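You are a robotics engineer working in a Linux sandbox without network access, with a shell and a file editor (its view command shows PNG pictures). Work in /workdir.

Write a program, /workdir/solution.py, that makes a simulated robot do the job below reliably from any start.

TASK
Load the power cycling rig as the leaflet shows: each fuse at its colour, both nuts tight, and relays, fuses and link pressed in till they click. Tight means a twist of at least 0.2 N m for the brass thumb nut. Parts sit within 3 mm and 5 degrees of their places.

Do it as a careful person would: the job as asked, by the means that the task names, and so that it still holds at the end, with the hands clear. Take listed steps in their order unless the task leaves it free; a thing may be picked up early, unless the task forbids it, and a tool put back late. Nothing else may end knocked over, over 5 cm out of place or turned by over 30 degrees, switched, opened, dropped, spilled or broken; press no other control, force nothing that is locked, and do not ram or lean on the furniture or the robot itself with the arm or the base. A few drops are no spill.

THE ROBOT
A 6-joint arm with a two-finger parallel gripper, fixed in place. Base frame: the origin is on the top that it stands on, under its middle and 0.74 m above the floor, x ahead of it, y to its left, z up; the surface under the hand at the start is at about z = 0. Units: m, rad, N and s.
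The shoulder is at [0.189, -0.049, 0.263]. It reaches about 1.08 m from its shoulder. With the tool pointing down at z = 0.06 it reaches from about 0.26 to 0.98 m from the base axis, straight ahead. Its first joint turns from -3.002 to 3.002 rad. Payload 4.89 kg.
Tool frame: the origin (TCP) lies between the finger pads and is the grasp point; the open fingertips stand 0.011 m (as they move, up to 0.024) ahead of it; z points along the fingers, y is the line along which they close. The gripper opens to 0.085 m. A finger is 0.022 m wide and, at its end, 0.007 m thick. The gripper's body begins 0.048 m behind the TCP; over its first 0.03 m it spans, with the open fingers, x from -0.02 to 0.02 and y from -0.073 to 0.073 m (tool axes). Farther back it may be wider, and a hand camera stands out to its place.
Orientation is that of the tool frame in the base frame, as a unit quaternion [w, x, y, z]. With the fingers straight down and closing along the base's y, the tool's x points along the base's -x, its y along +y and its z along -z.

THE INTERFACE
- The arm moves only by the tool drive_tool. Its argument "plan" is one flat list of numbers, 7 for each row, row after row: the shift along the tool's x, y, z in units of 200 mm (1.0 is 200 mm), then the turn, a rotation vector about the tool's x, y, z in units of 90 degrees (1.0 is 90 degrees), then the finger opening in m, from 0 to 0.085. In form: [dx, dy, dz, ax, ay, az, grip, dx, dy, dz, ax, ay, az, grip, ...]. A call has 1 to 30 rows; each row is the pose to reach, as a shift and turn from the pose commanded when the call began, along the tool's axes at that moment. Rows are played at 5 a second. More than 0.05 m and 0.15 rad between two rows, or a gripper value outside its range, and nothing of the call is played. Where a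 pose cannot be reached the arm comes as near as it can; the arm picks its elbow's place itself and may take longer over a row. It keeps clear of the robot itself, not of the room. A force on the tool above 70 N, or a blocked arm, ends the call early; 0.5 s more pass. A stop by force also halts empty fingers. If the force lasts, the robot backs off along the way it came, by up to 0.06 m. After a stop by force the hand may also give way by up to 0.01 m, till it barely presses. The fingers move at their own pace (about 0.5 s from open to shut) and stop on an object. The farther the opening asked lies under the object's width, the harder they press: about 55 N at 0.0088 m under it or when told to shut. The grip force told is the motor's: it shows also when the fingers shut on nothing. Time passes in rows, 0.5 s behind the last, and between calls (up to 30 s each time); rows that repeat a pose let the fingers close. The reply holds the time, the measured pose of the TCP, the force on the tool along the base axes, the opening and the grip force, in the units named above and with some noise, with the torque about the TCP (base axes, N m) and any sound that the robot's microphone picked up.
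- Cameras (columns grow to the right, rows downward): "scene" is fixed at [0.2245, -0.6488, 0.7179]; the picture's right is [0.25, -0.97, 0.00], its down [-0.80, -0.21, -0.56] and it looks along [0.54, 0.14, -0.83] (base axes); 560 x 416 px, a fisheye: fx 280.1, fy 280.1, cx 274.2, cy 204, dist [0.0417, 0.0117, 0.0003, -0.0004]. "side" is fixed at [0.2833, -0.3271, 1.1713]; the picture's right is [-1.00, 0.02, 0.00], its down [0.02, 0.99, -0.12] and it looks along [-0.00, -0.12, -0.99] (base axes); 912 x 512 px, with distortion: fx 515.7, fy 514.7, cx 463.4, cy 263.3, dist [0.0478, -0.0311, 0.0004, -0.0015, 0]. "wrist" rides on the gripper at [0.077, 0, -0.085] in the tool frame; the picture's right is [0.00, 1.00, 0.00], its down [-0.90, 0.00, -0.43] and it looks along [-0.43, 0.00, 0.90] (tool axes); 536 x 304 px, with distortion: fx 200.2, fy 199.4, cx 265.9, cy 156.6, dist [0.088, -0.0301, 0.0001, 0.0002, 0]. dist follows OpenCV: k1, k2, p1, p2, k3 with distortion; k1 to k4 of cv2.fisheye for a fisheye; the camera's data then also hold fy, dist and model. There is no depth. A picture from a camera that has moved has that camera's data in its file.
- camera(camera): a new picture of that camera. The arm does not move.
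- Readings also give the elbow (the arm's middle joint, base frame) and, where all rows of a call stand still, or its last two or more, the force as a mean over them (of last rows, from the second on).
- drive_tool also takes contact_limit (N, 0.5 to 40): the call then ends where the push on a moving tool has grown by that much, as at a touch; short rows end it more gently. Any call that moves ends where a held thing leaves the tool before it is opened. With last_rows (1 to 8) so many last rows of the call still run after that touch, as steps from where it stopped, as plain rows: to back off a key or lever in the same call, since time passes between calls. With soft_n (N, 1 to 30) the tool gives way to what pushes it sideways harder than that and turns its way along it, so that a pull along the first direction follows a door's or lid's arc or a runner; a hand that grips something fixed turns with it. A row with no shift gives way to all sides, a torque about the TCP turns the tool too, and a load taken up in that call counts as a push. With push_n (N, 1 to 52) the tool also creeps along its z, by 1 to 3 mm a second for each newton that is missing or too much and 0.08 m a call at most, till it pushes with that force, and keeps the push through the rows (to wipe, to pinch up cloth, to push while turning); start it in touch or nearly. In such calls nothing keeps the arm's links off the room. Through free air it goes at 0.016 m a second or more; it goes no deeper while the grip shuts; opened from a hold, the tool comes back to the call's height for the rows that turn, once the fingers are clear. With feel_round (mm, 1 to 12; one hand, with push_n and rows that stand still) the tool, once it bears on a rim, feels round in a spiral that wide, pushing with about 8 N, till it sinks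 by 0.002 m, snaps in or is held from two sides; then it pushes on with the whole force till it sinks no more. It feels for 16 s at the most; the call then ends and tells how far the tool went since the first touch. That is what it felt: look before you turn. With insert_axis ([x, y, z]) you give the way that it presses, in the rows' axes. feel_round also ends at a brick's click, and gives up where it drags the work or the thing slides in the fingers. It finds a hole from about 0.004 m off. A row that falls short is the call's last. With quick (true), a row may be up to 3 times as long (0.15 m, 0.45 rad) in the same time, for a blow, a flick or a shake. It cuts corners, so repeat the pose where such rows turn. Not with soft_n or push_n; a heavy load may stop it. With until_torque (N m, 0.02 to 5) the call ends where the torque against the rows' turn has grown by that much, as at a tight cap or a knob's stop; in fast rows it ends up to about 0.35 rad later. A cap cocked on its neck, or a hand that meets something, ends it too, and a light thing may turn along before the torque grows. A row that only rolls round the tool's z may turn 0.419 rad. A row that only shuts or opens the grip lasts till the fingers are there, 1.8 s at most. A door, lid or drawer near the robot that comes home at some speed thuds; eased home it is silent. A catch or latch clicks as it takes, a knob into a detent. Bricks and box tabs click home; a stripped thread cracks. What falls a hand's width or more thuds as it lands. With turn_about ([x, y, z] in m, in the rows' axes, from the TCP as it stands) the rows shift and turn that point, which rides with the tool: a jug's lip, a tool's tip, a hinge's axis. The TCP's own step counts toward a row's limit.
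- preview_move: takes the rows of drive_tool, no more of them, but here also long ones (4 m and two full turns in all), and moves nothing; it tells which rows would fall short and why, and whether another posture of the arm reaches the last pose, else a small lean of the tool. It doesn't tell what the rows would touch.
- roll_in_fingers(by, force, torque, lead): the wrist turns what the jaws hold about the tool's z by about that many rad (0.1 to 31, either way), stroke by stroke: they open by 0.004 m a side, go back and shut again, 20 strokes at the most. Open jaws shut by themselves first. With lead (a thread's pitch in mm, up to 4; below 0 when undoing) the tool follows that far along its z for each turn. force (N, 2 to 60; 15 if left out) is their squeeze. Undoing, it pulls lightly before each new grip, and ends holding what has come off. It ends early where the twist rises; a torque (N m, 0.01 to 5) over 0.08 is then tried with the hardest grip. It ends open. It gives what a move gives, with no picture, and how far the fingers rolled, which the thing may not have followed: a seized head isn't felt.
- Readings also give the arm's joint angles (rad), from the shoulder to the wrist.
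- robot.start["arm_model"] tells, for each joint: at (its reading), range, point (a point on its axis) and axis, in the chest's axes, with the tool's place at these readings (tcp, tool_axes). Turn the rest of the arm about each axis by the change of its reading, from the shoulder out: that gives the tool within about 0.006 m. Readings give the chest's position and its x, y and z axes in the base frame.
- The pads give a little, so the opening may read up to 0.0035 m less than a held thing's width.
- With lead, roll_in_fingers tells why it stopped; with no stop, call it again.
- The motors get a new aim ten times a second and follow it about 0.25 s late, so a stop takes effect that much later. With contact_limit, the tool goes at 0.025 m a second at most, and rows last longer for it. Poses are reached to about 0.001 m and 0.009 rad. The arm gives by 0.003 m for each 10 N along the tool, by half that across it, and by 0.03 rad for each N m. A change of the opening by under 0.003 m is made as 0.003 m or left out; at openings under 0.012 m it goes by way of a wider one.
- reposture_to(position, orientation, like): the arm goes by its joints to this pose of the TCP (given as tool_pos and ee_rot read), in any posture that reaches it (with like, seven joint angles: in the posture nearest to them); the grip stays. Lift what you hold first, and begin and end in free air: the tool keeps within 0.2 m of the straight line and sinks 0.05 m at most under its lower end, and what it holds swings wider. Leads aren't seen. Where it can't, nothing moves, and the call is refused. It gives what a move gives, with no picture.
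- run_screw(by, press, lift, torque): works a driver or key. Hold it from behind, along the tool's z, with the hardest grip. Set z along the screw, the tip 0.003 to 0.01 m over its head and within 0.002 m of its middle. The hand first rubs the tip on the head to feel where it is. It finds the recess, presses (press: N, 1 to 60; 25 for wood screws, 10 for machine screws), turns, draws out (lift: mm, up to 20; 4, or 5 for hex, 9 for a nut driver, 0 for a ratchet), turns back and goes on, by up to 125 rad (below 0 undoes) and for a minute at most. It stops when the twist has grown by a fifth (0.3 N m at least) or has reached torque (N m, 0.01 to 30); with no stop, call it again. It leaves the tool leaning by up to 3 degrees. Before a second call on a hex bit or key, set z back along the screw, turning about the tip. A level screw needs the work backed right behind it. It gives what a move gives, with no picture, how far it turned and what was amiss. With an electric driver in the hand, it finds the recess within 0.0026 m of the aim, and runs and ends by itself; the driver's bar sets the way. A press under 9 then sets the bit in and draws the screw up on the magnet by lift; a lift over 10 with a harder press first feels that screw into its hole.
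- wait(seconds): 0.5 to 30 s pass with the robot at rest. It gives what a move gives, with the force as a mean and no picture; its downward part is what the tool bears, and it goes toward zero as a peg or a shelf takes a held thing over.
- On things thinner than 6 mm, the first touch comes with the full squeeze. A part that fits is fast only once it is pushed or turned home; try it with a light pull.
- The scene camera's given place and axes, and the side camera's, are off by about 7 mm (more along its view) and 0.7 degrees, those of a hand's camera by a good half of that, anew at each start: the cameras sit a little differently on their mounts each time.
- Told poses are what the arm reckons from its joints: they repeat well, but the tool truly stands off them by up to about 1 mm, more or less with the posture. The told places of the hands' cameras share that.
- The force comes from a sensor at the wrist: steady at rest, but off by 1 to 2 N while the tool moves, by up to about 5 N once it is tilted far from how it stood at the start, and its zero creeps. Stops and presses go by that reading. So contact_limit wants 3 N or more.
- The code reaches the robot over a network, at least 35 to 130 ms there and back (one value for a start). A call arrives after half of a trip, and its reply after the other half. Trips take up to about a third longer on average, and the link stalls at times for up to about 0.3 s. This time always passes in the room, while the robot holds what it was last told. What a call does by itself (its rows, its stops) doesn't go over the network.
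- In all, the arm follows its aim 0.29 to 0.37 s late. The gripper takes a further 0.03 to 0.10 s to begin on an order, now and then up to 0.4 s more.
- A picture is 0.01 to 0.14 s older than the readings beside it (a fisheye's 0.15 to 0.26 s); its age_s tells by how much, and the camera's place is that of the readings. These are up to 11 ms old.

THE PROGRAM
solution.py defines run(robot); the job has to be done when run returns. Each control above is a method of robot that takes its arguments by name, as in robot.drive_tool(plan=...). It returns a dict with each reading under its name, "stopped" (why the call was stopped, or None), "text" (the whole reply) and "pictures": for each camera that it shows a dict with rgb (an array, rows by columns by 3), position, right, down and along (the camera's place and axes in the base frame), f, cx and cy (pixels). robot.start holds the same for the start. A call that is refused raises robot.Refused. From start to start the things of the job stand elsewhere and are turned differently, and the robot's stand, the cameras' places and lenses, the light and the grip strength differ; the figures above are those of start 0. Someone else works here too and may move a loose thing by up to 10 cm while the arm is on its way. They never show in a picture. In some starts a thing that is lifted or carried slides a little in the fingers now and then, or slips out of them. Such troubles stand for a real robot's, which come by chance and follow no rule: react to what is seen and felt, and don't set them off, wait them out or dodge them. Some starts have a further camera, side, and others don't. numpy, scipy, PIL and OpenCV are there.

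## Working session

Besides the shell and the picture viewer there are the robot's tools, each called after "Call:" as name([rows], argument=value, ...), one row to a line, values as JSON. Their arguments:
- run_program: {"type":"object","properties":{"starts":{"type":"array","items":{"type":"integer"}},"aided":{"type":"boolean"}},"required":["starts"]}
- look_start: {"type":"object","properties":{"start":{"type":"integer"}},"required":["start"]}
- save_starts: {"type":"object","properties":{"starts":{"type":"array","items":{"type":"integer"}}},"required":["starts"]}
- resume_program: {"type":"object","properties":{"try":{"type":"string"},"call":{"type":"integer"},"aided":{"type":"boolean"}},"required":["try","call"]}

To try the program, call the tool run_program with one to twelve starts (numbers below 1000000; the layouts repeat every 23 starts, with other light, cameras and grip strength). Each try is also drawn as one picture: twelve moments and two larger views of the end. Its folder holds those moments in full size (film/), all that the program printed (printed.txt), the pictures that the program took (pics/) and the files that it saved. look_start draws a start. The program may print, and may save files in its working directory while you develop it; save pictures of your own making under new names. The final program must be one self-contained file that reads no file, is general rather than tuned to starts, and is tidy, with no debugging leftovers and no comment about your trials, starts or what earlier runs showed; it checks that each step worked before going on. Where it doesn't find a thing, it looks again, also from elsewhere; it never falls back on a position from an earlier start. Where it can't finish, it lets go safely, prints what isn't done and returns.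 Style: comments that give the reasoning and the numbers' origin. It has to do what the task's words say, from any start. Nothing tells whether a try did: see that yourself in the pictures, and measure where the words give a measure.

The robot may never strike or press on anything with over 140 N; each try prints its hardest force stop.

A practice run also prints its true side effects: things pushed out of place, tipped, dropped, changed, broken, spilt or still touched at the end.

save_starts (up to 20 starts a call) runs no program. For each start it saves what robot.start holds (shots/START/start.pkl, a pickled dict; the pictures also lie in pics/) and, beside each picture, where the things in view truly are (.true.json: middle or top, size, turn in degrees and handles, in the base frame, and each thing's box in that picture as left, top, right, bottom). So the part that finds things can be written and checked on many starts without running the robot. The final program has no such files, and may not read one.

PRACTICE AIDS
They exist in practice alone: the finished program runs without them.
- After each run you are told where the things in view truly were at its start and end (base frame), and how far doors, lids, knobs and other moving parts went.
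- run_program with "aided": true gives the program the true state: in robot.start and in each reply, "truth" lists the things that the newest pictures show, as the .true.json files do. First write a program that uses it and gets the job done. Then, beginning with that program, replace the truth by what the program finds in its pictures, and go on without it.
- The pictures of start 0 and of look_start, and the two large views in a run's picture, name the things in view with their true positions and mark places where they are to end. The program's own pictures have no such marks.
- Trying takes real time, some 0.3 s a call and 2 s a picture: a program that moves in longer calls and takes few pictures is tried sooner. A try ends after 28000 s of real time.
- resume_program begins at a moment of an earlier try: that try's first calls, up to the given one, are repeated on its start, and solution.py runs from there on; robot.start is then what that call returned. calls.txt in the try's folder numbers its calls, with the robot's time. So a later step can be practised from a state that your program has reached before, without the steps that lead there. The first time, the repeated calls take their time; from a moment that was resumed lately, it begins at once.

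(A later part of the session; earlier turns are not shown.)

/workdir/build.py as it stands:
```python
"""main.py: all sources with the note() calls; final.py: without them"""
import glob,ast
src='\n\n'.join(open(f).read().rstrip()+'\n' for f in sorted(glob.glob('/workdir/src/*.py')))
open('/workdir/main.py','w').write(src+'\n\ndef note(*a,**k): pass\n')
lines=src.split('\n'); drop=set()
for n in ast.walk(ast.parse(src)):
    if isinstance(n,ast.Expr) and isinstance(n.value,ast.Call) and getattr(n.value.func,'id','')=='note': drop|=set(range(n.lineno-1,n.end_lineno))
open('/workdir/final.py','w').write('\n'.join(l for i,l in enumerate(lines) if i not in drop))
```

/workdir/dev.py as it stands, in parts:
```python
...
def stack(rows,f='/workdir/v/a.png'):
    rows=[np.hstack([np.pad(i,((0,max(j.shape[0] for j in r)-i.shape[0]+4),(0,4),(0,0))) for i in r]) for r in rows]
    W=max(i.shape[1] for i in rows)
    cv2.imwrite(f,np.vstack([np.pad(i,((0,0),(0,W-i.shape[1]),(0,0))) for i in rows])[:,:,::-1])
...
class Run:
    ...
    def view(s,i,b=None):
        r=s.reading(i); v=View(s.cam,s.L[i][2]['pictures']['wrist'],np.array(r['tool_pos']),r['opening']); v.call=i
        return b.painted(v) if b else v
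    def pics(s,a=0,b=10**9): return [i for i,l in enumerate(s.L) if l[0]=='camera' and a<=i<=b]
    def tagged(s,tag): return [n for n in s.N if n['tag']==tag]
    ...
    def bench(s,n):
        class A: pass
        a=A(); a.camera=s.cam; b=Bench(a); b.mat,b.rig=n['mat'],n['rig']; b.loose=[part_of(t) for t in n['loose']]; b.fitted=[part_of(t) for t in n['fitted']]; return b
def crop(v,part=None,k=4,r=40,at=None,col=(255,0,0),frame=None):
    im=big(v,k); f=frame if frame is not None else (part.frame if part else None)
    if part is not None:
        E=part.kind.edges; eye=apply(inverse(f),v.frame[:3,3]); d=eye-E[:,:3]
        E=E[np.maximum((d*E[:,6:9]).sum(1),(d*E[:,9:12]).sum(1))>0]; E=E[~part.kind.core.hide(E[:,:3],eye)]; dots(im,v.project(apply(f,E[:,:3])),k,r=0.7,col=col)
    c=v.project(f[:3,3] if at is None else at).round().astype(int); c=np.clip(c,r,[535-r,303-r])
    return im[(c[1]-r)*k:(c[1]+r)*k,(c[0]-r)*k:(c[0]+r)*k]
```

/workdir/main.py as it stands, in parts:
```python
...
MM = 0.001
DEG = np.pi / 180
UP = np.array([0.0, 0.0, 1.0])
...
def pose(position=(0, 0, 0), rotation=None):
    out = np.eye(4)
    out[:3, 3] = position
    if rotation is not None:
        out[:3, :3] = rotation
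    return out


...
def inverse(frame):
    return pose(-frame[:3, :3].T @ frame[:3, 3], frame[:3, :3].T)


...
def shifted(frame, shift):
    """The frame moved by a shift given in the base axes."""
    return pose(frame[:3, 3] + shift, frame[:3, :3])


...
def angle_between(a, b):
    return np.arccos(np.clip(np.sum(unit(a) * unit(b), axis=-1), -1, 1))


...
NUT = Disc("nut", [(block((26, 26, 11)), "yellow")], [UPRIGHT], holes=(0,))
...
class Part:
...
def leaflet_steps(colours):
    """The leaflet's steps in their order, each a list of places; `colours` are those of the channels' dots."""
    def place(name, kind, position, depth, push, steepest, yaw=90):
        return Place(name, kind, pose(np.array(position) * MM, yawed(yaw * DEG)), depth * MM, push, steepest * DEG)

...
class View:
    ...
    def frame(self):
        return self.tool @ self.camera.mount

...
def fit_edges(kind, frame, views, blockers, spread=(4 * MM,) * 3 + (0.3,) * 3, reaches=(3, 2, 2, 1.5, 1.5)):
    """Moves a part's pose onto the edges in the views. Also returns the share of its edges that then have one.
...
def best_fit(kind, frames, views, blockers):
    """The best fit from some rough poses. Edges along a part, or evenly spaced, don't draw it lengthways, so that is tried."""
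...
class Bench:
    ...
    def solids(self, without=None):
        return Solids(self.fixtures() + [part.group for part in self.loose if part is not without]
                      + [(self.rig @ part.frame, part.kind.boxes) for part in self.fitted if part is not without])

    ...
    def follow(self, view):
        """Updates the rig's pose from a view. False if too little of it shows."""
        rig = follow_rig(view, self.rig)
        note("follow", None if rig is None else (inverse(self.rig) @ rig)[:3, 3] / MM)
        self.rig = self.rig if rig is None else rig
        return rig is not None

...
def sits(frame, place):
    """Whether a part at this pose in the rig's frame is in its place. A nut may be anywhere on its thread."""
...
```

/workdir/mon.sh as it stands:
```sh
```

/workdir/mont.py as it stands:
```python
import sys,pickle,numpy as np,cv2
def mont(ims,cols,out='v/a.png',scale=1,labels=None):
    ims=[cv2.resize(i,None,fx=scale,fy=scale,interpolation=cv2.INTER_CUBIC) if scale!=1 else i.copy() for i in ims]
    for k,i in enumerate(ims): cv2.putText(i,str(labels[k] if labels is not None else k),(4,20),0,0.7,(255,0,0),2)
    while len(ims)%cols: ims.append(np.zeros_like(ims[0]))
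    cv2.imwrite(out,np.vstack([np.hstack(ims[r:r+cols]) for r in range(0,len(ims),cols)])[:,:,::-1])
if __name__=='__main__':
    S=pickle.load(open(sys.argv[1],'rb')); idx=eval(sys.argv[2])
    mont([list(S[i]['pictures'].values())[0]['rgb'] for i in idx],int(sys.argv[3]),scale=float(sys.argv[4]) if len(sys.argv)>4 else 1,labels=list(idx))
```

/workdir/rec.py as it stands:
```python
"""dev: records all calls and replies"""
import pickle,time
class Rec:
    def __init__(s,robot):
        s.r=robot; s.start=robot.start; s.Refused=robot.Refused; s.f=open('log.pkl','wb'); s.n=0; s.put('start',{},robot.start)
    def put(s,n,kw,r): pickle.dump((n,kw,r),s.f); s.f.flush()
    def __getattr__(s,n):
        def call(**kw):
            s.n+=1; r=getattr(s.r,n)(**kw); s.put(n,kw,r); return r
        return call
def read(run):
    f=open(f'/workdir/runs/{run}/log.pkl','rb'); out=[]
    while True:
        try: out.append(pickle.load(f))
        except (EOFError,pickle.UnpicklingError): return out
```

```bash
cd /workdir && cat devrun.py dev.py show.sh t17.py t18.py; cat only.json; cat mon.sh; tail -3 mon.txt; ps aux | grep -c python
```

```text
"""dev: runs main with logging: notes.txt, notes.pkl, log.pkl"""
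import sys,pickle,time,traceback,os
os.environ['OMP_NUM_THREADS']=os.environ['OPENBLAS_NUM_THREADS']='1'
sys.path.insert(0,'/workdir')
import numpy as np, main, cv2
from rec import Rec
cv2.setNumThreads(1)
def fmt(a):
    if isinstance(a,np.ndarray): return '['+' '.join('%.1f'%x for x in a.ravel())+']'
    if isinstance(a,(float,np.floating)): return '%.3g'%a if abs(a)<100 else '%.1f'%a
    return str(a)
def plain(x):
    if isinstance(x,main.Part): return (x.kind.name,x.frame.copy(),x.merit)
    if isinstance(x,main.View): return ('view',x.call)
    if isinstance(x,(list,tuple)): return [plain(y) for y in x]
    return x
def start(robot):
    r=Rec(robot); job=[]; f=open('notes.txt','w'); g=open('notes.pkl','wb'); t0=time.time()
    J=main.Job.__init__
    def init(s,robot): J(s,robot); job.append(s)
    main.Job.__init__=init
    L=main.Arm.look
    def look(s): v=L(s); v.call=r.n; return v
    main.Arm.look=look
    def note(tag,*a,keep=None):
        j=job[-1]; b=j.bench
        f.write('%d t%.0f r%.0f %s %s\n'%(r.n,j.arm.reply['time'],time.time()-t0,tag,' '.join(map(fmt,a)))); f.flush()
        pickle.dump(dict(call=r.n,tag=tag,args=a,keep=plain(keep),rig=b.rig,mat=b.mat,loose=plain(b.loose),fitted=plain(b.fitted),filled=list(j.filled),held=plain(j.held),mount=j.arm.camera.mount_error,white=j.arm.camera.white,told=j.arm.camera.told,grip=j.arm.grip),g); g.flush()
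    main.note=note
    return r
def run(robot):
    import json
    only=json.load(open('/workdir/only.json')).get(os.getcwd().split('start')[-1]); S=main.leaflet_steps
    if only: main.leaflet_steps=lambda c:[S(c)[k] for k in only]
    try: main.run(start(robot))
    except Exception: print(traceback.format_exc()[-1500:])
def resumed(robot,run,call):
    """a Job in the state of the last note at or before the call"""
    import dev
    N=[n for n in dev.notes(run) if n['call']<=call]; n=N[-1]; st=dev.rec.read(run)[0][2]
    r=start(robot); now=r.start; r.start=st; job=main.Job(r); r.start=now; arm,b=job.arm,job.bench
    L=dev.rec.read(run); i=call
    while L[i][0] in('camera','preview_move'): i-=1
    arm.read(L[i][2]); arm.grip=next(l[1]['plan'][6] for l in L[i::-1] if l[0]=='drive_tool')
    arm.camera.mount_error,arm.camera.white=n['mount'],n['white']; b.rig,b.mat=n['rig'],n['mat']
    b.loose=[dev.part_of(t) for t in n['loose']]; b.fitted=[dev.part_of(t) for t in n['fitted']]; job.filled=dict(zip(n['filled'],b.fitted))
    job.held=dev.part_of(n['held']) if n['held'] else None
    return job,n
import sys,pickle,time
sys.path.insert(0,'/workdir')
from main import *
from rect import truth
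np.set_printoptions(precision=4,suppress=True,linewidth=200)
def layout_of(robot):
    return int(np.argmin([np.linalg.norm(np.array(pickle.load(open(f'/workdir/shots/{s}/start.pkl','rb'))['tool_pos'])-robot.start['tool_pos']) for s in range(23)]))
def rig_of(s):
    b=[t for t in truth(s) if t['name']=='clamp bar'][0]['centre']; return pose([b[0]-0.12,b[1],0])
def tool_of(r):
    w,x,y,z=r['ee_rot']; return pose(r['tool_pos'],Rotation.from_quat([x,y,z,w]).as_matrix())
class Dev:
    def __init__(s,robot): s.r=robot; s.last=robot.start; s.g=0.085; s.shots=[]
    @property
    def T(s): return tool_of(s.last)
    def play(s,rows,g=None,**kw):
        s.g=s.g if g is None else g
        for k in range(0,len(rows),30):
            base=s.T if k==0 else rows[k-1]; plan=[]
            for T in rows[k:k+30]:
                D=inverse(base)@T; plan+=[*(D[:3,3]/0.2),*(rotvec_of(D[:3,:3])/(np.pi/2)),s.g]
            s.last=s.r.drive_tool(plan=[float(x) for x in plan],**kw)
            if s.last['stopped'] or 'out of reach' in s.last['text']:
                print('STOP',s.last['stopped'],[l for l in s.last['text'].split('\n') if 'reach' in l]); break
        return s.last
    def go(s,T,g=None,hold=0,step=0.045,tstep=0.14,**kw):
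        rows=list(straight_rows(s.T,T,step,tstep))
        if len(rows)>21: 
            s.play(rows[:20],g,**kw); rows=list(straight_rows(s.T,T,step,tstep))
        return s.play(rows+[T]*hold,g,**kw)
    def shot(s,tag=None,cam='wrist'):
        r=s.r.camera(camera=cam); r['read']={k:v for k,v in s.last.items() if k!='pictures'}; r['tag']=tag; s.shots.append(r); return r
    def save(s): pickle.dump(s.shots,open('shots.pkl','wb'))
    def say(s,t=''):
        r=s.last; print(t,r['time'],r['tool_pos'],'F',r['ft_force'],'M',r['wrist_torque'],'w',r['opening'],r['grip_force'],r['stopped'],{k:v for k,v in r.items() if k not in ('stopped','text','time','tool_pos','ee_rot','ft_force','mean force','wrist_torque','opening','grip_force','joint angles','elbow',"joints allow a turn about the tool's z of",'chest position','chest axes','pictures','truth')})
straight_rows=rows_between
CAM=pose([0.077,0,-0.0841],turn([0,-25.463*DEG,0])@yawed(90*DEG))
def within_reach(T):
    for k in range(60):
        if joint_room(T)>0.08: return T
        d=unit(T[:3,3]*[1,1,0]); T=shifted(T,d*0.01*(1 if np.hypot(*T[:2,3])<0.5 else -1))
    print('unreachable'); return T
from mont import mont
def load(path,cam=None):
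    S=pickle.load(open(f'/workdir/runs/{path}/shots.pkl','rb')); cam=cam or Camera(); V=[]
    for s in S:
        if 'wrist' not in s['pictures'] or 'read' not in s: continue
        r=s['read']; v=View(cam,s['pictures']['wrist'],np.array(r['tool_pos']),r['opening']); v.tag=s.get('tag'); V.append(v)
    return cam,V
def dots(im,uv,k=1,col=(255,0,0),r=1):
    for u in np.reshape(uv,(-1,2)):
        if abs(u).max()<3000: cv2.circle(im,tuple(np.round(((u+0.5)*k-0.5)*16).astype(int).tolist()),int(r*16),col,-1 if r<2 else 1,cv2.LINE_AA,4)
def big(v,k): return cv2.resize(v.rgb.astype(np.uint8),None,fx=k,fy=k,interpolation=cv2.INTER_CUBIC)
def loadcal(path,L):
    cam,V=load(path); cam.mount_error,rig=pickle.load(open(f'/workdir/cal{L}.pkl','rb')); return cam,V,rig
def ortho(v,F,z,x0,x1,y0,y1,res=0.2,step=10,gamma=0.7):
    uv=v.project(plane_grid(F,np.arange(x0,x1,res)*MM,np.arange(y0,y1,res)*MM,z*MM)).astype(np.float32)
    im=np.clip(cv2.remap(v.rgb,uv,None,cv2.INTER_CUBIC),0,255); im=(255*(im/255.)**gamma).astype(np.uint8)
    for x in np.arange(np.ceil(x0/step)*step,x1,step):
        r=int(round((x-x0)/res)); im[r,::5]=(255,0,0); cv2.putText(im,'%d'%x,(0,r-2),0,0.4,(255,0,255),1)
    for y in np.arange(np.ceil(y0/step)*step,y1,step):
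        r=int(round((y-y0)/res)); im[::5,r]=(255,0,0); cv2.putText(im,'%d'%y,(r+1,10),0,0.4,(255,0,255),1)
    return im
def stack(rows,f='/workdir/v/a.png'):
    rows=[np.hstack([np.pad(i,((0,max(j.shape[0] for j in r)-i.shape[0]+4),(0,4),(0,0))) for i in r]) for r in rows]
    W=max(i.shape[1] for i in rows)
    cv2.imwrite(f,np.vstack([np.pad(i,((0,0),(0,W-i.shape[1]),(0,0))) for i in rows])[:,:,::-1])
import rec
def views_of(run,cam=None):
    """all wrist views of a logged run, with the index of the call"""
    L=rec.read(run); last=L[0][2]; cam=cam or Camera(last['pictures']['wrist'],tool_of(last)); V=[]
    for i,(n,kw,r) in enumerate(L):
        if n in('drive_tool','wait','roll_in_fingers','reposture_to'): last=r
        if n=='camera' and 'wrist' in r['pictures']:
            v=View(cam,r['pictures']['wrist'],np.array(last['tool_pos']),last['opening']); v.call=i; V.append(v)
    return cam,V
def load(path,cam=None):
    S=pickle.load(open(f'/workdir/runs/{path}/shots.pkl','rb')); V=[]
    for s in S:
        if 'wrist' not in s['pictures'] or 'read' not in s: continue
        r=s['read']
        if cam is None: cam=Camera(s['pictures']['wrist'],tool_of(r)); cam.told=pose([0.077,0,-0.0841],turn([0,-25.463*DEG,0])@yawed(90*DEG))
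        v=View(cam,s['pictures']['wrist'],np.array(r['tool_pos']),r['opening']); v.tag=s.get('tag'); V.append(v)
    return cam,V
import os,glob
SETS={s:f'015_start{s}' for s in (23,24,26,27,28,29,30,31,32,34,35,37)}; SETS.update({25:'014_start25',33:'014_start33'})
def dataset(s):
    """camera, [overview, 4 cal, 11 survey], rig"""
    cam,V=load(f'008_start{s}') if s<23 else views_of(SETS[s]); f=f'/workdir/cal{s}.pkl'
    if not os.path.exists(f):
        rig=calibrate(cam,V[1:5],find_board(V[0])); rig=refine_mount(cam,V[1:],rig); pickle.dump((cam.mount_error,rig),open(f,'wb'))
    cam.mount_error,rig=pickle.load(open(f,'rb')); return cam,V,rig
ALL=[0,5,13,15]+sorted(SETS)

def white(v,rig):
    P=plane_grid(rig,np.arange(-110,190,6)*MM,np.arange(-370,370,6)*MM,MAT_TOP).reshape(-1,3)
    uv=v.project(P); c=sample(v.rgb,uv)[sample(v.free,uv)>0]; l=c.sum(1)
    c=c[(l>np.percentile(l,50))&(l<np.percentile(l,85))]
    return np.median(c,0)

K={k.name:k for k in KIT}
def notes(run):
    f=open(f'/workdir/runs/{run}/notes.pkl','rb'); out=[]
    while True:
        try: out.append(pickle.load(f))
        except (EOFError,pickle.UnpicklingError): return out
def part_of(t): return Part(K[t[0]],t[1],t[2])
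class Run:
    def __init__(s,run):
        s.name=run=os.path.basename(glob.glob(f'/workdir/runs/{run}')[0]); s.L=rec.read(run); s.N=notes(run); st=s.L[0][2]; s.cam=Camera(st['pictures']['wrist'],tool_of(st))
        if s.N: s.cam.mount_error=s.N[-1]['mount']; s.cam.white=s.N[-1]['white']
    def reading(s,i):
        while s.L[i][0] in('camera','preview_move'): i-=1
        return s.L[i][2]
    def view(s,i,b=None):
        r=s.reading(i); v=View(s.cam,s.L[i][2]['pictures']['wrist'],np.array(r['tool_pos']),r['opening']); v.call=i
        return b.painted(v) if b else v
    def pics(s,a=0,b=10**9): return [i for i,l in enumerate(s.L) if l[0]=='camera' and a<=i<=b]
    def tagged(s,tag): return [n for n in s.N if n['tag']==tag]
    def at(s,call,tag=None): return [n for n in s.N if n['call']==call and tag in(None,n['tag'])][0]
    def bench(s,n):
        class A: pass
        a=A(); a.camera=s.cam; b=Bench(a); b.mat,b.rig=n['mat'],n['rig']; b.loose=[part_of(t) for t in n['loose']]; b.fitted=[part_of(t) for t in n['fitted']]; return b
def crop(v,part=None,k=4,r=40,at=None,col=(255,0,0),frame=None):
    im=big(v,k); f=frame if frame is not None else (part.frame if part else None)
    if part is not None:
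        E=part.kind.edges; eye=apply(inverse(f),v.frame[:3,3]); d=eye-E[:,:3]
        E=E[np.maximum((d*E[:,6:9]).sum(1),(d*E[:,9:12]).sum(1))>0]; E=E[~part.kind.core.hide(E[:,:3],eye)]; dots(im,v.project(apply(f,E[:,:3])),k,r=0.7,col=col)
    c=v.project(f[:3,3] if at is None else at).round().astype(int); c=np.clip(c,r,[535-r,303-r])
    return im[(c[1]-r)*k:(c[1]+r)*k,(c[0]-r)*k:(c[0]+r)*k]
grep -v -e pregrasp -e ' grip ' runs/$1/notes.txt | cut -d' ' -f1,4- | sed 's/stopped in row//; s/: the force on the tool.*//; s/it sank and bears again, or is h/sank/' | cut -c1-120 | awk -v a=${2:-0} -v b=${3:-99999} '$1>=a && $1<=b'
from dev import *
from geo import tpose
KN={'test module':MODULE,'heat sink':SINK,'clamp bar':BAR,'plug-in relay':RELAY,**{c+' fuse':k for c,k in FUSES.items()}}
def err(kind,f,t,dx):
    d=np.linalg.norm(f[:3,3]-dx-t['centre'])*1000; tilt=angle_between(f[:3,2],UP)/DEG
    if kind is BAR: tilt=min(tilt,180-tilt)
    return d,abs(tilt-t['tilt'])
class A: pass
def job(s):
    cam,V,rig=dataset(s); V=V[5:]; cam.white=mat_colour(V,rig); a=A(); b=Bench(a); b.mat=b.rig=rig; t0=time.time()
    P=b.parts_in([b.painted(v) for v in V],b.ground_grid(apply(rig,[0.05,0,0]),0.22,0.48))
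    pickle.dump((rig,[(p.kind.name,p.frame,p.merit) for p in P]),open(f'v/parts{s}.pkl','wb'))
    dx=rig[:3,3]-rig_of(s%23)[:3,3]-[0.0007,0,0]; out='%d n=%d %.0fs min %.2f'%(s,len(P),time.time()-t0,min(p.merit for p in P))
    for t in truth(s%23):
        kind=KN[t['name']]; c=[p for p in P if p.kind is kind]
        if not c: out+=' none '+kind.name; continue
        p=min(c,key=lambda p:err(kind,p.frame,t,dx)[0]); d,an=err(kind,p.frame,t,dx)
        if d>2.5 or an>8: out+=' | %s d%.1f a%.0f m%.2f'%(kind.name,d,an,p.merit)
    print(out,flush=True)
if __name__=='__main__':
    import multiprocessing as mp
    cv2.setNumThreads(1)
    with mp.Pool(2) as p: p.map(job,ALL,1)
from dev import *
K={k.name:k for k in KIT}
class A: pass
def reloc(b,p,pl):
    S=b.solids(p); n=0
    for k,(start,G) in enumerate(taking_ways(p,S,b.random)):
        for spot in b.free_spots(p.frame[:3,3],S):
            for m in putting_moves(p.kind,start,G,spot,S):
                n+=1; f=fitting_moves(Part(p.kind,m.goal),pl,b.rig,S)
                if f and f[0].grasp['worth']>9: return 'k%d n%d w%.0f l%.0f/%.0f up%.1f d%.2f>%.0f'%(k,n,m.grasp['worth'],lean_of(start@m.grasp['tool'])/DEG,lean_of(m.goal@m.grasp['tool'])/DEG,m.goal[2,2],np.linalg.norm(spot-p.frame[:3,3]),f[0].grasp['worth'])
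        if k>=1: return 'NO n%d'%n
    return 'NONE'
def job(s):
    rig,P=pickle.load(open(f'v/parts{s}.pkl','rb')); b=Bench(A()); b.mat=b.rig=rig; b.loose=[Part(K[n],f,m) for n,f,m in P]
    out='%d:'%s; t0=time.time()
    for step in leaflet_steps(['orange','yellow','red','green']):
        todo=list(step); out+=' |'
        while todo:
            opts=[]
            for p in b.loose:
                pl=next((x for x in todo if x.kind is p.kind),None)
                if pl: 
                    m=fitting_moves(p,pl,rig,b.solids(p)); opts.append((m[0].grasp['worth'] if m else -9,p,pl,m))
                    if m and m[0].grasp['worth']>15: break
            w,p,pl,m=max(opts,key=lambda o:o[0])
            if not m:
                t1=time.time(); out+=' R%s[%s %.0fs]'%(p.kind.name[:3],reloc(b,p,pl),time.time()-t1)
            todo=[x for x in todo if x is not pl]; b.loose.remove(p); b.fitted.append(Part(p.kind,pl.frame))
    print(out,'%.0fs'%(time.time()-t0),flush=True)
if __name__=='__main__':
    import multiprocessing as mp
    cv2.setNumThreads(1)
    with mp.Pool(2) as p: p.map(job,[int(a) for a in sys.argv[1:]] or ALL,1)
{"38":[4,5,6],"39":[4,5,6],"40":[4,5,6]}
12:01:45 586 0.54 17 327
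12:02:45 317 0.34 15
12:03:45 582 0.41 15 326
2
```

```bash
cd /workdir && export OMP_NUM_THREADS=1 OPENBLAS_NUM_THREADS=1 && python3 build.py && time python3 t17.py
```

```text
0 n=20 39s min 0.87 | heat sink d4.4 a1 m1.00
5 n=20 44s min 0.78
13 n=20 38s min 0.89 | heat sink d4.4 a11 m0.97 | heat sink d8.2 a2 m0.98
15 n=20 41s min 0.76 | relay d3.2 a1 m0.90
23 n=20 35s min 0.82 | heat sink d2.7 a2 m0.93
24 n=20 37s min 0.95 | heat sink d2.7 a1 m1.00
25 n=20 39s min 0.70
26 n=20 38s min 0.93 | heat sink d10.0 a4 m1.05
28 n=20 31s min 0.82 | module d2.9 a0 m0.95
27 n=20 41s min 0.85
29 n=20 29s min 0.91
30 n=20 36s min 0.83
31 n=20 37s min 0.83
32 n=20 35s min 0.93 | heat sink d7.2 a16 m0.94
34 n=20 31s min 0.67 | relay d4.6 a0 m0.67
33 n=20 42s min 0.92 | heat sink d2.7 a3 m0.98
37 n=20 39s min 0.83 | heat sink d3.0 a13 m0.99
35 n=20 49s min 0.70
real	5m45.359s
user	11m15.759s
sys	0m1.495s
```

```bash
cd /workdir && cat src/20_kin.py src/30_view.py src/40_rig.py; cat t29.py t30.py
```

```text
# ---------------------------------------------------------------- the arm's reach

# Read off robot.start["arm_model"]: a UR5e, elbow up, as it stands at the start.
SHOULDER = np.array([0.06, 0.0, 0.263])
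UPPER_ARM, FOREARM, WRIST_SIDE, WRIST_LINK, WRIST_TO_TCP = 0.425, 0.392, 0.134, 0.100, 0.2421
# The model's ranges. The elbow and the second wrist joint also stay off their singular postures,
# and the elbow off 2.77, from where preview_move has the arm meet itself.
JOINT_LOW = np.array([-2.96, -1.65, 0.20, -1.15, 0.25, -3.05])
JOINT_HIGH = np.array([2.96, 1.95, 2.76, 4.76, 2.89, 3.05])


def joints(tools):
    """Joint angles for tool poses (..., 4, 4), and the wrist's three joint centres."""
    x, y, z, tcp = (tools[..., :3, k] for k in range(4))
    wrist = tcp - WRIST_TO_TCP * z
    w = wrist - SHOULDER
    radius = np.maximum(np.hypot(w[..., 0], w[..., 1]), WRIST_SIDE)
    pan = np.arctan2(w[..., 1], w[..., 0]) - np.arcsin(WRIST_SIDE / radius)
    out = np.stack([np.cos(pan), np.sin(pan), 0 * pan], -1)
    side = np.cross(UP, out)
    link = unit(np.cross(z, side))
    reach, height = np.sum((w - WRIST_LINK * link) * out, -1), (w - WRIST_LINK * link)[..., 2]
    elbow = np.arccos(np.clip((reach ** 2 + height ** 2 - UPPER_ARM ** 2 - FOREARM ** 2)
                              / (2 * UPPER_ARM * FOREARM), -1, 1))
    lift = np.arctan2(reach, height) - np.arctan2(FOREARM * np.sin(elbow), UPPER_ARM + FOREARM * np.cos(elbow))
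    bend = lift + elbow + np.arctan2(link[..., 2], np.sum(link * out, -1))
    roll = np.arctan2(np.sum(y * link, -1), -np.sum(x * link, -1))
    angles = np.stack([pan, lift, elbow, bend, angle_between(z, side), roll], -1)
    return angles, np.stack([wrist, wrist - WRIST_LINK * link, wrist - WRIST_LINK * link - WRIST_SIDE * side], -2)


def joint_room(tools):
    """How far (rad) the nearest joint is from its end; below 0 the pose is out of reach."""
    angles = joints(tools)[0]
    return np.minimum(angles - JOINT_LOW, JOINT_HIGH - angles).min(-1)


def about_base(angle):
    """A turn about the first joint's axis."""
    return pose(SHOULDER, yawed(angle)) @ pose(-SHOULDER)


def rows_between(start, goal, step=0.045, turn_step=0.14, arc=False):
    """Poses after `start` up to `goal`, on a straight line or an arc about the base.

    The hand rolls the way round that the last joint allows."""
    first, last = (joints(tool)[0][0] * arc for tool in (start, goal))
    start, goal = about_base(-first) @ start, about_base(-last) @ goal
    tilt = swing(start[:3, 2], goal[:3, 2])
    shortest = rotvec_of((turn(tilt) @ start[:3, :3]).T @ goal[:3, :3])[2]
    shift = goal[:3, 3] - start[:3, 3]
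    length = np.linalg.norm(shift) + abs(last - first) * max(np.hypot(*start[:2, 3]), np.hypot(*goal[:2, 3]))
    for roll in (shortest, shortest - np.copysign(2 * np.pi, shortest)):
        angle = np.hypot(np.linalg.norm(tilt), roll) + abs(last - first)
        count = int(np.ceil(max(length / step, angle / turn_step, 1)))
        rows = np.array([about_base(first + (last - first) * s)
                         @ pose(start[:3, 3] + shift * s, turn(tilt * s) @ start[:3, :3] @ yawed(roll * s))
                         for s in np.arange(count + 1) / count])
        if np.abs(np.diff(joints(rows)[0][:, 5])).max() < np.pi:
            break
    return rows[1:]
# ---------------------------------------------------------------- pictures

# The hand camera's usual place in the tool frame (columns: right, down, along), for choosing where to look from.
CAMERA = pose([0.077, 0, -0.0841], turn([0, -25.5 * DEG, 0]) @ yawed(90 * DEG))
SIGHT_AHEAD = 9 * DEG  # the picture's upper edge looks 12 degrees outwards from the tool's z; this leaves a margin
FAINT_EDGE = 0.35  # step per pixel in `View.tones`, a few times the pictures' grain


def sample(image, pixels):
    """Bilinear values of an image at pixels (..., 2); 0 outside it."""
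    flat = pixels.reshape(-1, 2).astype(np.float32)
    padded = np.resize(flat, (len(flat) // 512 + 1, 512, 2))  # remap limits a map's width and height
    values = cv2.remap(image, padded, None, cv2.INTER_LINEAR)
    return values.reshape((-1,) + image.shape[2:])[:len(flat)].reshape(pixels.shape[:-1] + image.shape[2:])


def axes_of(picture):
    return Rotation.from_matrix(np.column_stack([picture[k] for k in ("right", "down", "along")])).as_matrix()


class Camera:
    """The hand camera's told place in the tool frame, and what is learnt about it during a run."""

    def __init__(self, picture, tool):
        self.told = inverse(tool) @ pose(picture["position"], axes_of(picture))
        self.mount_error = np.zeros(6)
        self.white = None

    @property
    def mount(self):
        return nudged(self.told, self.mount_error)


class View:
    """One picture of the hand camera, undistorted."""

    def __init__(self, camera, picture, tool_position, opening):
        self.camera, self.opening, self.maps, self.stack = camera, opening, {}, (None, None)
        self.lens = np.array([[picture["f"], 0, picture["cx"]], [0, picture.get("fy", picture["f"]), picture["cy"]],
                              [0, 0, 1]])
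        rgb = np.asarray(picture["rgb"], np.float32)
        maps = cv2.initUndistortRectifyMap(self.lens, np.asarray(picture.get("dist", np.zeros(5)), float), None,
                                           self.lens, rgb.shape[1::-1], cv2.CV_32FC1)
        self.rgb = np.clip(cv2.remap(rgb, *maps, cv2.INTER_CUBIC), 0, 255)
        self.tones = cv2.GaussianBlur(np.sqrt(self.rgb + 8), (0, 0), 0.5)  # evens out edges in light and shade
        self.inside = cv2.erode(cv2.remap(np.ones(rgb.shape[:2], np.uint8), *maps, cv2.INTER_NEAREST),
                                np.ones((5, 5)), borderValue=0)
        # The picture's axes are told with more digits than the tool's.
        self.tool = pose(tool_position, axes_of(picture) @ camera.told[:3, :3].T)
        self.free = self.inside * (1 - self.outline_of(self.tool, hand_boxes(opening), 7))

    @property
    def frame(self):
        return self.tool @ self.camera.mount

    def stacked(self, paints):
        """The maps of some paints, one under the other, with the free pixels as a second channel."""
        if self.stack[0] != paints:
            layers = [np.dstack([self.maps[paint], self.free]) for paint in paints]
            self.stack = (paints, np.vstack(layers).astype(np.float32))
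        return self.stack[1]

    def project(self, points, frame=None):
        local = apply(inverse(self.frame if frame is None else frame), points) @ self.lens.T
        return local[..., :2] / np.maximum(local[..., 2:], 0.005)

    def outline_of(self, frame, boxes, grow):
        """Mask of the pixels that boxes (low and high corners in `frame`) cover."""
        mask = np.zeros(self.inside.shape, np.uint8)
        for box in boxes:
            corners = self.project(apply(frame, corners_of(box)))
            cv2.fillConvexPoly(mask, cv2.convexHull(np.clip(corners, -5000, 5000).round().astype(np.int32)), 1)
        return cv2.dilate(mask, np.ones((grow, grow)))
# ---------------------------------------------------------------- finding the rig

def plane_grid(frame, xs, ys, height):
    x, y = np.meshgrid(xs, ys, indexing="ij")
    return apply(frame, np.stack([x, y, np.full_like(x, height)], -1))


def find_board(view):
    """The rig's rough pose from a wide view: a green slab with a tan strip of pockets. None if not seen."""
    cell = 0.003
    span = np.arange(-200, 201) * cell
    under = pose(view.frame[:3, 3] * [1, 1, 0])
    pixels = view.project(plane_grid(under, span, span, BOARD_TOP))
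    red, green, blue = np.moveaxis(sample(view.rgb, pixels) + 1, -1, 0)
    # Both count from a faint tint on, since the lamps' glare pales a third of the board.
    is_green = np.clip(np.minimum((green - red) / 0.25, (green - blue) / 0.12) / green, 0, 1)
    is_tan = np.clip(np.minimum((red - green) / 0.08, (red - blue) / 0.3) / red, 0, 1)
    seen = (np.dstack([2 * is_green - 1, is_tan]) * sample(view.free, pixels)[..., None]).astype(np.float32)
    best = (0, None)
    for yaw in np.arange(0, 360, 3) * DEG:
        x, y, _ = np.moveaxis(plane_grid(pose(rotation=yawed(-yaw)), span[140:261], span[140:261], 0), -1, 0)
        board = (np.abs(x) < 0.077) & (np.abs(y) < 0.137)
        pockets = (np.abs(x - POCKET_X * MM) < 0.018) & (np.abs(y) < 0.112)
        border = (np.abs(x) < 0.092) & (np.abs(y) < 0.152)
        pattern = np.dstack([2.0 * (board & ~pockets) - border, 2.0 * pockets - board]).astype(np.float32)
        _, score, _, (column, row) = cv2.minMaxLoc(cv2.matchTemplate(seen, pattern, cv2.TM_CCORR) / border.sum())
        if score > best[0]:
            best = (score, under @ pose([span[row + 60], span[column + 60], 0], yawed(yaw)))
    return best[1] if best[0] > 0.3 else None


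def spots(view):
    """Pixels of small bright yellow spots, as the board's vias are."""
    level = view.rgb[..., 0] + 0.5 * view.rgb[..., 1]
    peak = cv2.GaussianBlur(level, (0, 0), 0.9) - cv2.GaussianBlur(level, (0, 0), 2.2)
    ground = cv2.medianBlur(view.rgb.astype(np.uint8), 7).astype(np.float32)
    rows, columns = np.nonzero((peak == cv2.dilate(peak, np.ones((3, 3)))) & (peak > 6) & (view.free > 0)
                               & (ground[..., 1] > 1.2 * ground[..., 0])
                               & (view.rgb[..., 0] - ground[..., 0] > 1.2 * (view.rgb[..., 2] - ground[..., 2])))

    def vertex(before, after):
        return (after - before) / (2 * (2 * peak[rows, columns] - before - after) + 1e-6)
    return np.column_stack([columns + vertex(peak[rows, columns - 1], peak[rows, columns + 1]),
                            rows + vertex(peak[rows - 1, columns], peak[rows + 1, columns])])


def voted_pairs(view, found, rig, scales=(1.0,), likely=1.0):
    """(via, pixel) pairs while the rig or the camera may be a centimetre off: the shift, turn and scale with most votes.

    Shifts count for less the farther they go, noticeably so from `likely` on."""
    rays = np.column_stack([found, np.ones(len(found))]) @ np.linalg.inv(view.lens).T
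    seen_from = inverse(rig) @ view.frame
    rays = rays @ seen_from[:3, :3].T
    flat = (seen_from[:3, 3] + rays * (BOARD_TOP - seen_from[2, 3]) / rays[:, 2:]) @ [1, 1j, 0]
    vias, edges = VIAS @ [1, 1j, 0], np.arange(-20, 21) * MM
    shifts = edges[:-1, None] + 1j * edges[:-1] + (0.5 + 0.5j) * MM
    best = (-1, None)
    for scale, angle in itertools.product(scales, np.arange(-4, 4.1, 0.8) * DEG):
        gaps = flat[None] * scale * np.exp(1j * angle) - vias[:, None]
        near = gaps[np.abs(gaps) < 0.03]
        votes = cv2.GaussianBlur(np.histogram2d(near.real, near.imag, [edges, edges])[0], (0, 0), 0.8)
        votes *= np.exp(-np.abs(shifts / likely) ** 2)
        if votes.max() > best[0]:
            best = (votes.max(), np.abs(gaps - shifts.flat[votes.argmax()]))
    via, spot = np.nonzero(best[1] < 1.8 * MM)
    return VIAS[via], found[spot]


def near_pairs(view, found, rig, within):
    """(via, pixel) pairs that lie within so many pixels of each other."""
    via, spot = np.nonzero(np.linalg.norm(view.project(apply(rig, VIAS))[:, None] - found[None], axis=-1) < within)
    return VIAS[via], found[spot]


def level_step(rig, step):
    return nudged(rig, np.r_[step[:3], 0, 0, step[3]])


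def solve_mount(camera, views, pairs, rig):
    """Fits the rig's place and the camera's mount error to the pairs; sets the latter, returns the former."""
    # Told spreads of the mount, and a millimetre for the height of the table.
    spread = np.r_[[5 * MM] * 3, [0.5 * DEG] * 3, 1, 1, 1 * MM, 1]

    def misfit(values):
        camera.mount_error = values[:6]
        moved = level_step(pose(rig[:3, 3] * [1, 1, 0], rig[:3, :3]), values[6:])
        gaps = [(view.project(apply(moved, vias)) - pixels).ravel() for view, (vias, pixels) in zip(views, pairs)]
        return np.concatenate(gaps + [values / spread])
    values = least_squares(misfit, np.zeros(10), x_scale=MM, loss="soft_l1", f_scale=1.0).x
    camera.mount_error = values[:6]
    return level_step(pose(rig[:3, 3] * [1, 1, 0], rig[:3, :3]), values[6:])


def calibrate(camera, views, rig):
    """The rig's exact pose, and the camera's mount, from views taken all round it. None if the vias don't fit."""
    found = [spots(view) for view in views]
    first = [voted_pairs(view, pixels, rig, np.arange(0.92, 1.085, 0.01)) for view, pixels in zip(views, found)]
    # One view may be paired a whole via's pitch off, so each is left out in turn, and then the neighbouring
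    # pitches are tried for all together. The fit that explains most spots wins.
    best = (0, rig, camera.mount_error)
    for left_out in range(len(views)):
        kept = [k for k in range(len(views)) if k != left_out]
        rough = solve_mount(camera, [views[k] for k in kept], [first[k] for k in kept], rig)
        mount = camera.mount_error
        for pitches in (0, -1, 1):
            camera.mount_error, fitted = mount, level_step(rough, [pitches * 6 * MM, 0, 0, 0])
            for within in (2.5, 1.2):
                pairs = [near_pairs(view, pixels, fitted, within) for view, pixels in zip(views, found)]
                fitted = solve_mount(camera, views, pairs, fitted)
            counts = [len(vias) for vias, _ in pairs]
            if sum(counts) > best[0] and sorted(counts)[-3] >= 20:
                best = (sum(counts), fitted, camera.mount_error)
    camera.mount_error = best[2]
    return best[1] if best[0] else None


def refine_mount(camera, views, rig):
    """More views tell the rig's turn from the camera's roll, and the camera's shift from its tilt."""
    found = [spots(view) for view in views]
    for within in (2.5, 1.5):
        rig = solve_mount(camera, views, [near_pairs(view, pixels, rig, within) for view, pixels in zip(views, found)],
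                          rig)
    return rig


def follow_rig(view, rig):
    """The rig's pose as one view has it, if it is still about there; None if too few vias show."""
    found = spots(view)
    vias, pixels = voted_pairs(view, found, rig, likely=0.01)
    for within in (2.0, 1.5, None):
        if len(vias) < 7:
            return None

        def misfit(step):
            # With few rows of vias in view, the turn is kept near to what it was.
            return np.r_[(view.project(apply(level_step(rig, np.insert(step, 2, 0)), vias)) - pixels).ravel(),
                         step[2] / DEG]
        moved = level_step(rig, np.insert(least_squares(misfit, np.zeros(3), x_scale=MM, loss="soft_l1").x, 2, 0))
        if within:
            vias, pixels = near_pairs(view, found, moved, within)
    return moved
# detection of parts lying on the rig, from logged views
from dev import *
def show(name,a,b,note_call,drop=()):
    R=Run(name); n=[n for n in R.N if n['call']<=note_call][-1]; B=R.bench(n)
    B.fitted=[p for p,nm in zip(B.fitted,n['filled']) if not any(d in nm for d in drop)]
    V=[R.view(i,B) for i in R.pics(a,b)]; t=time.time()
    P=B.parts_in(V,B.ground_grid(B.rig[:3,3],0.11,0.17))
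    print(name,len(V),'views %.0fs'%(time.time()-t),[(p.kind.name,'%.2f'%p.merit,(apply(inverse(B.rig),p.frame[:3,3])/MM).round().tolist(),round(angle_between(p.frame[:3,2],UP)/DEG)) for p in P])
    out=[]
    for v in views_of_spot(V,apply(B.rig,[0,0,.04]),2):
        im=big(v,2)
        for p in P: dots(im,v.project(apply(p.frame,p.kind.edges[:,:3])),2,r=0.6)
        c=(v.project(apply(B.rig,[0,0,.04]))*2).astype(int); c=np.clip(c,[300,170],[1072-300,608-170]); out.append(im[c[1]-170:c[1]+170,c[0]-300:c[0]+300])
    return out
if __name__=='__main__':
    stack([show('017_start43',554,564,564,("3's relay","4's relay")),show('017_start43',744,755,755,("3's relay","4's relay","red")),show('017_start41',270,310,268,("2's heat",))])
from dev import *
import main
R=Run('017_start41'); n=[n for n in R.N if n['call']<=268][-1]; B=R.bench(n)
V=[R.view(i,B) for i in R.pics(270,310)]; print([v.call for v in V])
log=[]; BF=main.best_fit
def bf(kind,frames,views,bl):
    p=BF(kind,frames,views,bl); log.append((p,views,bl)); return p
main.best_fit=bf
P=B.parts_in(V,B.ground_grid(B.rig[:3,3],0.11,0.17)); rows=[]
print([(p.kind.name,'%.2f'%p.merit) for p in P])
for p,views,bl in log:
    if p.kind is SINK or (p.kind is RELAY and p.merit>0.7):
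        ns=[len(edge_pulls(p.kind.edges,p.kind.core,p.frame,v,bl,1.5)[0]) for v in views]; s,a=paint_scores(p.kind,p.frame[None],views)[:,0]
        print(p.kind.name,'%.2f'%p.merit,'paint %.2f area %.0f'%(s/a,a*1e6),(apply(inverse(B.rig),p.frame[:3,3])/MM).round(),round(angle_between(p.frame[:3,2],UP)/DEG),ns)
        if p in P and len(rows)<4 or p.kind is SINK and len(rows)<2: rows.append([crop(v,p,3,33) for v in views])
stack(rows)
```

```bash
cd /workdir && for r in 016_start0 017_start41 017_start42 017_start43; do echo $r; cut -d' ' -f4 runs/$r/notes.txt | sort | uniq -c | tr '\n' ' '; echo; done; grep -h inspect runs/017_start43/notes.txt | cut -c1-150 | head -30
```

```text
016_start0
     11 TROUBLE      21 close      11 grip       7 hover       4 inspect      11 move      11 pregrasp       4 pressed       7 touch 
017_start41
      2 TROUBLE       8 close       6 felt       8 grip      12 hover       4 inspect       8 move       8 pregrasp       1 pushed      12 touch 
017_start42
     15 TROUBLE      22 close      32 felt      21 grip      40 hover       4 inspect      21 move      22 pregrasp      36 touch 
017_start43
      4 TROUBLE      24 close       5 felt      23 grip      21 hover      19 inspect      23 move      24 pregrasp       2 press_home       3 pressed       6 pushed       9 rolled      20 touch 
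167 t211 r534 inspect channel 1's module 0.689 [-0.2 0.2 -0.1] [1.0 1.8 0.3]
167 t211 r534 inspect channel 2's module 0.69 [-0.4 -0.2 -0.1] [0.5 0.2 -0.3]
167 t211 r534 inspect channel 3's module 0.701 [0.1 -0.0 -0.1] [0.6 0.1 -0.4]
167 t211 r534 inspect channel 4's module 0.719 [0.1 -0.3 -0.1] [0.7 -0.8 -0.1]
273 t348 r807 inspect channel 1's heat sink 0.478 [0.0 0.2 0.1] [0.3 0.8 -0.1]
273 t348 r807 inspect channel 2's heat sink 0.497 [0.1 -0.2 0.2] [0.4 -1.0 -0.0]
273 t348 r807 inspect channel 3's heat sink 0.482 [-0.2 -0.6 0.2] [0.4 1.1 -0.4]
273 t348 r807 inspect channel 4's heat sink 0.484 [0.2 -0.3 -0.2] [0.9 -0.5 0.2]
308 t386 r882 inspect the clamp bar 0.742 [0.1 -0.2 -0.7] [0.2 0.0 -0.0]
408 t825 r2134 inspect nut 1 0.451 [-0.5 -0.2 0.4] [1.1 0.1 0.0]
408 t825 r2134 inspect nut 2 0.354 [0.1 -0.2 0.2] [0.2 -0.7 0.0]
564 t1047 r2800 inspect channel 1's relay 0.441 [-0.2 -0.9 0.8] [2.1 -0.2 0.8]
564 t1047 r2800 inspect channel 2's relay 0.466 [-0.7 -0.7 1.1] [-4.1 -0.3 0.4]
564 t1047 r2800 inspect channel 3's relay 0.222 [0.3 -0.5 -1.1] [-0.5 0.1 0.5]
564 t1047 r2800 inspect channel 4's relay 0.261 [0.6 -0.4 -0.8] [0.0 -1.7 1.9]
755 t1266 r3400 inspect channel 1's orange fuse 0.713 [-0.6 -0.0 -0.0] [0.0 0.7 0.6]
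755 t1266 r3400 inspect channel 2's yellow fuse 0.758 [-0.5 0.0 0.4] [0.1 0.3 0.3]
755 t1266 r3400 inspect channel 3's red fuse 0.318 [-0.3 -0.2 1.6] [-1.2 0.5 -0.7]
755 t1266 r3400 inspect channel 4's green fuse 0.658 [-0.6 0.3 0.2] [-0.7 0.3 0.2]
```

```bash
cd /workdir && export OMP_NUM_THREADS=1 OPENBLAS_NUM_THREADS=1 && cat > t31.py <<'E'
# re-run the inspections on logged views
from dev import *
def go(name):
    R=Run(name); steps=leaflet_steps(['orange','yellow','red','green']); PL={p.name:p for s in steps for p in s}
    for n in R.tagged('inspect'):
        B=R.bench(n); place=PL[n['args'][0]]; V=[R.view(i,B) for i in R.pics(0,n['call'])[-3:]]
        any(B.follow(v) for v in V)
        me=min(B.fitted,key=lambda p:np.linalg.norm(p.frame[:3,3]-place.frame[:3,3])); frame=B.rig@place.frame
        guesses=[shifted(frame,UP*r*MM) for r in ((1,-1.5,-4,-6) if place.kind is NUT else (0,3,6))]
        seen=best_fit(place.kind,guesses+[frame@pose(rotation=UPSIDE_DOWN)],V,B.solids(without=me))
        e=fit_edges(place.kind,seen.frame,V,B.solids(without=me),reaches=(1.5,))[1]
        print(name[-2:],n['call'],place.name,'old %.2f new %.2f edge %.2f'%(n['args'][1],seen.merit,e),((seen.frame-frame)[:3,3]/MM).round(1),'%.1f'%(angle_between(seen.frame[:3,2],UP)/DEG),sits(inverse(B.rig)@seen.frame,place))
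import main; main.note=lambda *a,**k:None
for r in sys.argv[1:]: go(r)
E
python3 t31.py 017_start43 017_start41 017_start42 016_start0 017_start38 017_start39 017_start40
```

```text
43 167 channel 1's module old 0.69 new 1.03 edge 0.69 [ 0.1 -0.2 -0.1] 1.8 True
43 167 channel 2's module old 0.69 new 1.15 edge 0.71 [ 0.4 -0.3 -0.1] 0.4 True
43 167 channel 3's module old 0.70 new 1.12 edge 0.70 [ 0.2  0.2 -0.1] 0.2 True
43 167 channel 4's module old 0.72 new 1.13 edge 0.70 [ 0.4  0.1 -0. ] 1.0 True
43 273 channel 1's heat sink old 0.48 new 1.16 edge 0.77 [-0.1  0.3 -0.3] 0.6 True
43 273 channel 2's heat sink old 0.50 new 1.14 edge 0.76 [ 0.2 -0.1 -0.2] 0.4 True
43 273 channel 3's heat sink old 0.48 new 1.16 edge 0.78 [ 0.2  0.4 -0.2] 0.2 True
43 273 channel 4's heat sink old 0.48 new 1.18 edge 0.78 [-0.1  0.6 -0.3] 0.3 True
43 308 the clamp bar old 0.74 new 1.05 edge 0.74 [-0.2  0.1 -0.7] 0.1 True
43 408 nut 1 old 0.45 new 1.12 edge 0.72 [-0.   0.5 -3. ] 0.3 True
43 408 nut 2 old 0.35 new 1.13 edge 0.70 [ 0.2  0.5 -2.8] 0.6 True
43 564 channel 1's relay old 0.44 new 0.82 edge 0.54 [1.  0.6 1.9] 3.6 True
43 564 channel 2's relay old 0.47 new 0.77 edge 0.47 [ 0.8 -0.1  1.8] 2.1 True
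43 564 channel 3's relay old 0.22 new 0.20 edge 0.26 [-0.1 -0.2 -1.7] 1.6 True
43 564 channel 4's relay old 0.26 new 0.25 edge 0.33 [-0.4  0.2 -0.2] 176.4 False
43 755 channel 1's orange fuse old 0.71 new 1.13 edge 0.71 [ 0.  -0.6 -0. ] 0.7 True
43 755 channel 2's yellow fuse old 0.76 new 1.15 edge 0.76 [-0.  -0.5  0.4] 0.4 True
43 755 channel 3's red fuse old 0.32 new 1.04 edge 0.65 [ 0.7 -0.4  4.2] 2.0 False
43 755 channel 4's green fuse old 0.66 new 0.84 edge 0.66 [-0.2 -0.7  0.2] 0.9 True
41 152 channel 1's module old 0.57 new 0.98 edge 0.61 [-0.1 -0.3 -0.1] 0.2 True
41 152 channel 2's module old 0.57 new 1.03 edge 0.60 [-0.2 -0.6  0.1] 2.5 True
41 152 channel 3's module old 0.64 new 1.07 edge 0.63 [ 0.3 -0.1  0.1] 1.4 True
41 152 channel 4's module old 0.61 new 1.06 edge 0.64 [ 0.  -0.   0.1] 0.8 True
42 200 channel 1's module old 0.56 new 0.95 edge 0.55 [0.4 0.2 1. ] 0.7 True
42 200 channel 2's module old 0.58 new 0.99 edge 0.57 [ 0.3 -0.   0.8] 1.0 True
42 200 channel 3's module old 0.58 new 0.85 edge 0.59 [ 0.2 -0.2  0.5] 1.2 True
42 200 channel 4's module old 0.53 new 0.97 edge 0.55 [ 0.4 -0.1  0.7] 1.2 True
t0 201 channel 1's module old 0.79 new 1.23 edge 0.81 [-0.4 -0.3  0.4] 0.8 True
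t0 201 channel 2's module old 0.73 new 1.13 edge 0.73 [0.3 0.1 0.3] 0.6 True
t0 201 channel 3's module old 0.70 new 1.03 edge 0.69 [-0.6  0.   0.3] 0.9 True
t0 201 channel 4's module old 0.71 new 1.15 edge 0.71 [-0.5 -0.4  0.4] 1.0 True
```

```bash
cd /workdir && export OMP_NUM_THREADS=1 OPENBLAS_NUM_THREADS=1 && bash show.sh 017_start43 308 410; cat > t32.py <<'E'
from dev import *
R=Run('017_start43'); n=R.tagged('inspect')[9]; B=R.bench(n); V=[R.view(i,B) for i in R.pics(0,n['call'])[-3:]]
rows=[]
for y in (-126,126):
    f=B.rig@pose(np.array([-46,y,87.1])*MM); g=B.rig@pose(np.array([-46,y,90.1])*MM)
    rows.append([crop(v,Part(NUT,f),6,22) for v in V]+[crop(v,Part(NUT,g),6,22) for v in V])
stack(rows)
E
python3 t32.py
```

```text
308 inspect the clamp bar 0.742 [0.1 -0.2 -0.7] [0.2 0.0 -0.0]
317 close nut 1.11 [189.0 100.9 17.1] [0.2 -0.0 0.3] 1.07
324 move nut 1 18.7 1.07 0
327 hover [0.2 -0.5 0.0] 0.807 [0.1 0.0 0.6] [-0.0 0.2 0.0]
329 touch [0.1 -0.3 3.2] [0.2 -1.0 -1.5]  1: th
330 pushed [0.1 -0.3 3.2] [0.4 0.2 0.3]  1
332 hover [0.2 -0.1 0.0] 0.837 [-0.2 0.0 0.1] [0.0 -0.4 -0.0]
334 touch [-0.1 -0.4 2.9] [0.6 -0.7 -1.8]  1: th
335 pushed [-0.1 -0.4 2.9] [0.4 0.0 0.4]  1
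346 close nut 1.04 [178.8 -159.1 17.1] [-0.2 0.0 0.9] 2.67
353 move nut 2 18.4 2.67 0
356 hover [-0.2 0.2 0.0] 0.806 [-0.2 0.0 0.3] [0.0 1.2 -0.0]
358 touch [-0.4 0.1 2.9] [0.7 1.1 0.6]  1: th
359 pushed [-0.4 0.1 2.9] [0.4 0.5 0.7]  1
366 rolled 12 False 91.1 [-0.3 0.3 0.0]  
368 rolled 12 False 89.2 [-0.1 -0.1 0.1]  
370 rolled 8.03 False 87.9 [-0.1 -0.1 0.3]  
377 rolled 12 False 91.1 [-0.0 -0.2 -0.6]  
379 rolled 12 False 89.2 [1.8 -1.0 -0.6]  
381 rolled 12 False 87.3 [0.2 -0.2 0.7]  
383 rolled 0.157 True 87.2 [0.7 -0.1 0.6] the twist at the wrist rose to the torque asked for 
390 rolled 6.27 True 86.9 [0.0 -0.1 0.2] the twist at the wrist rose to the torque asked for 
397 rolled 0.367 True 87.2 [0.3 -0.3 -0.2] the twist at the wrist rose to the torque asked for 
408 inspect nut 1 0.451 [-0.5 -0.2 0.4] [1.1 0.1 0.0]
408 inspect nut 2 0.354 [0.1 -0.2 0.2] [0.2 -0.7 0.0]
```

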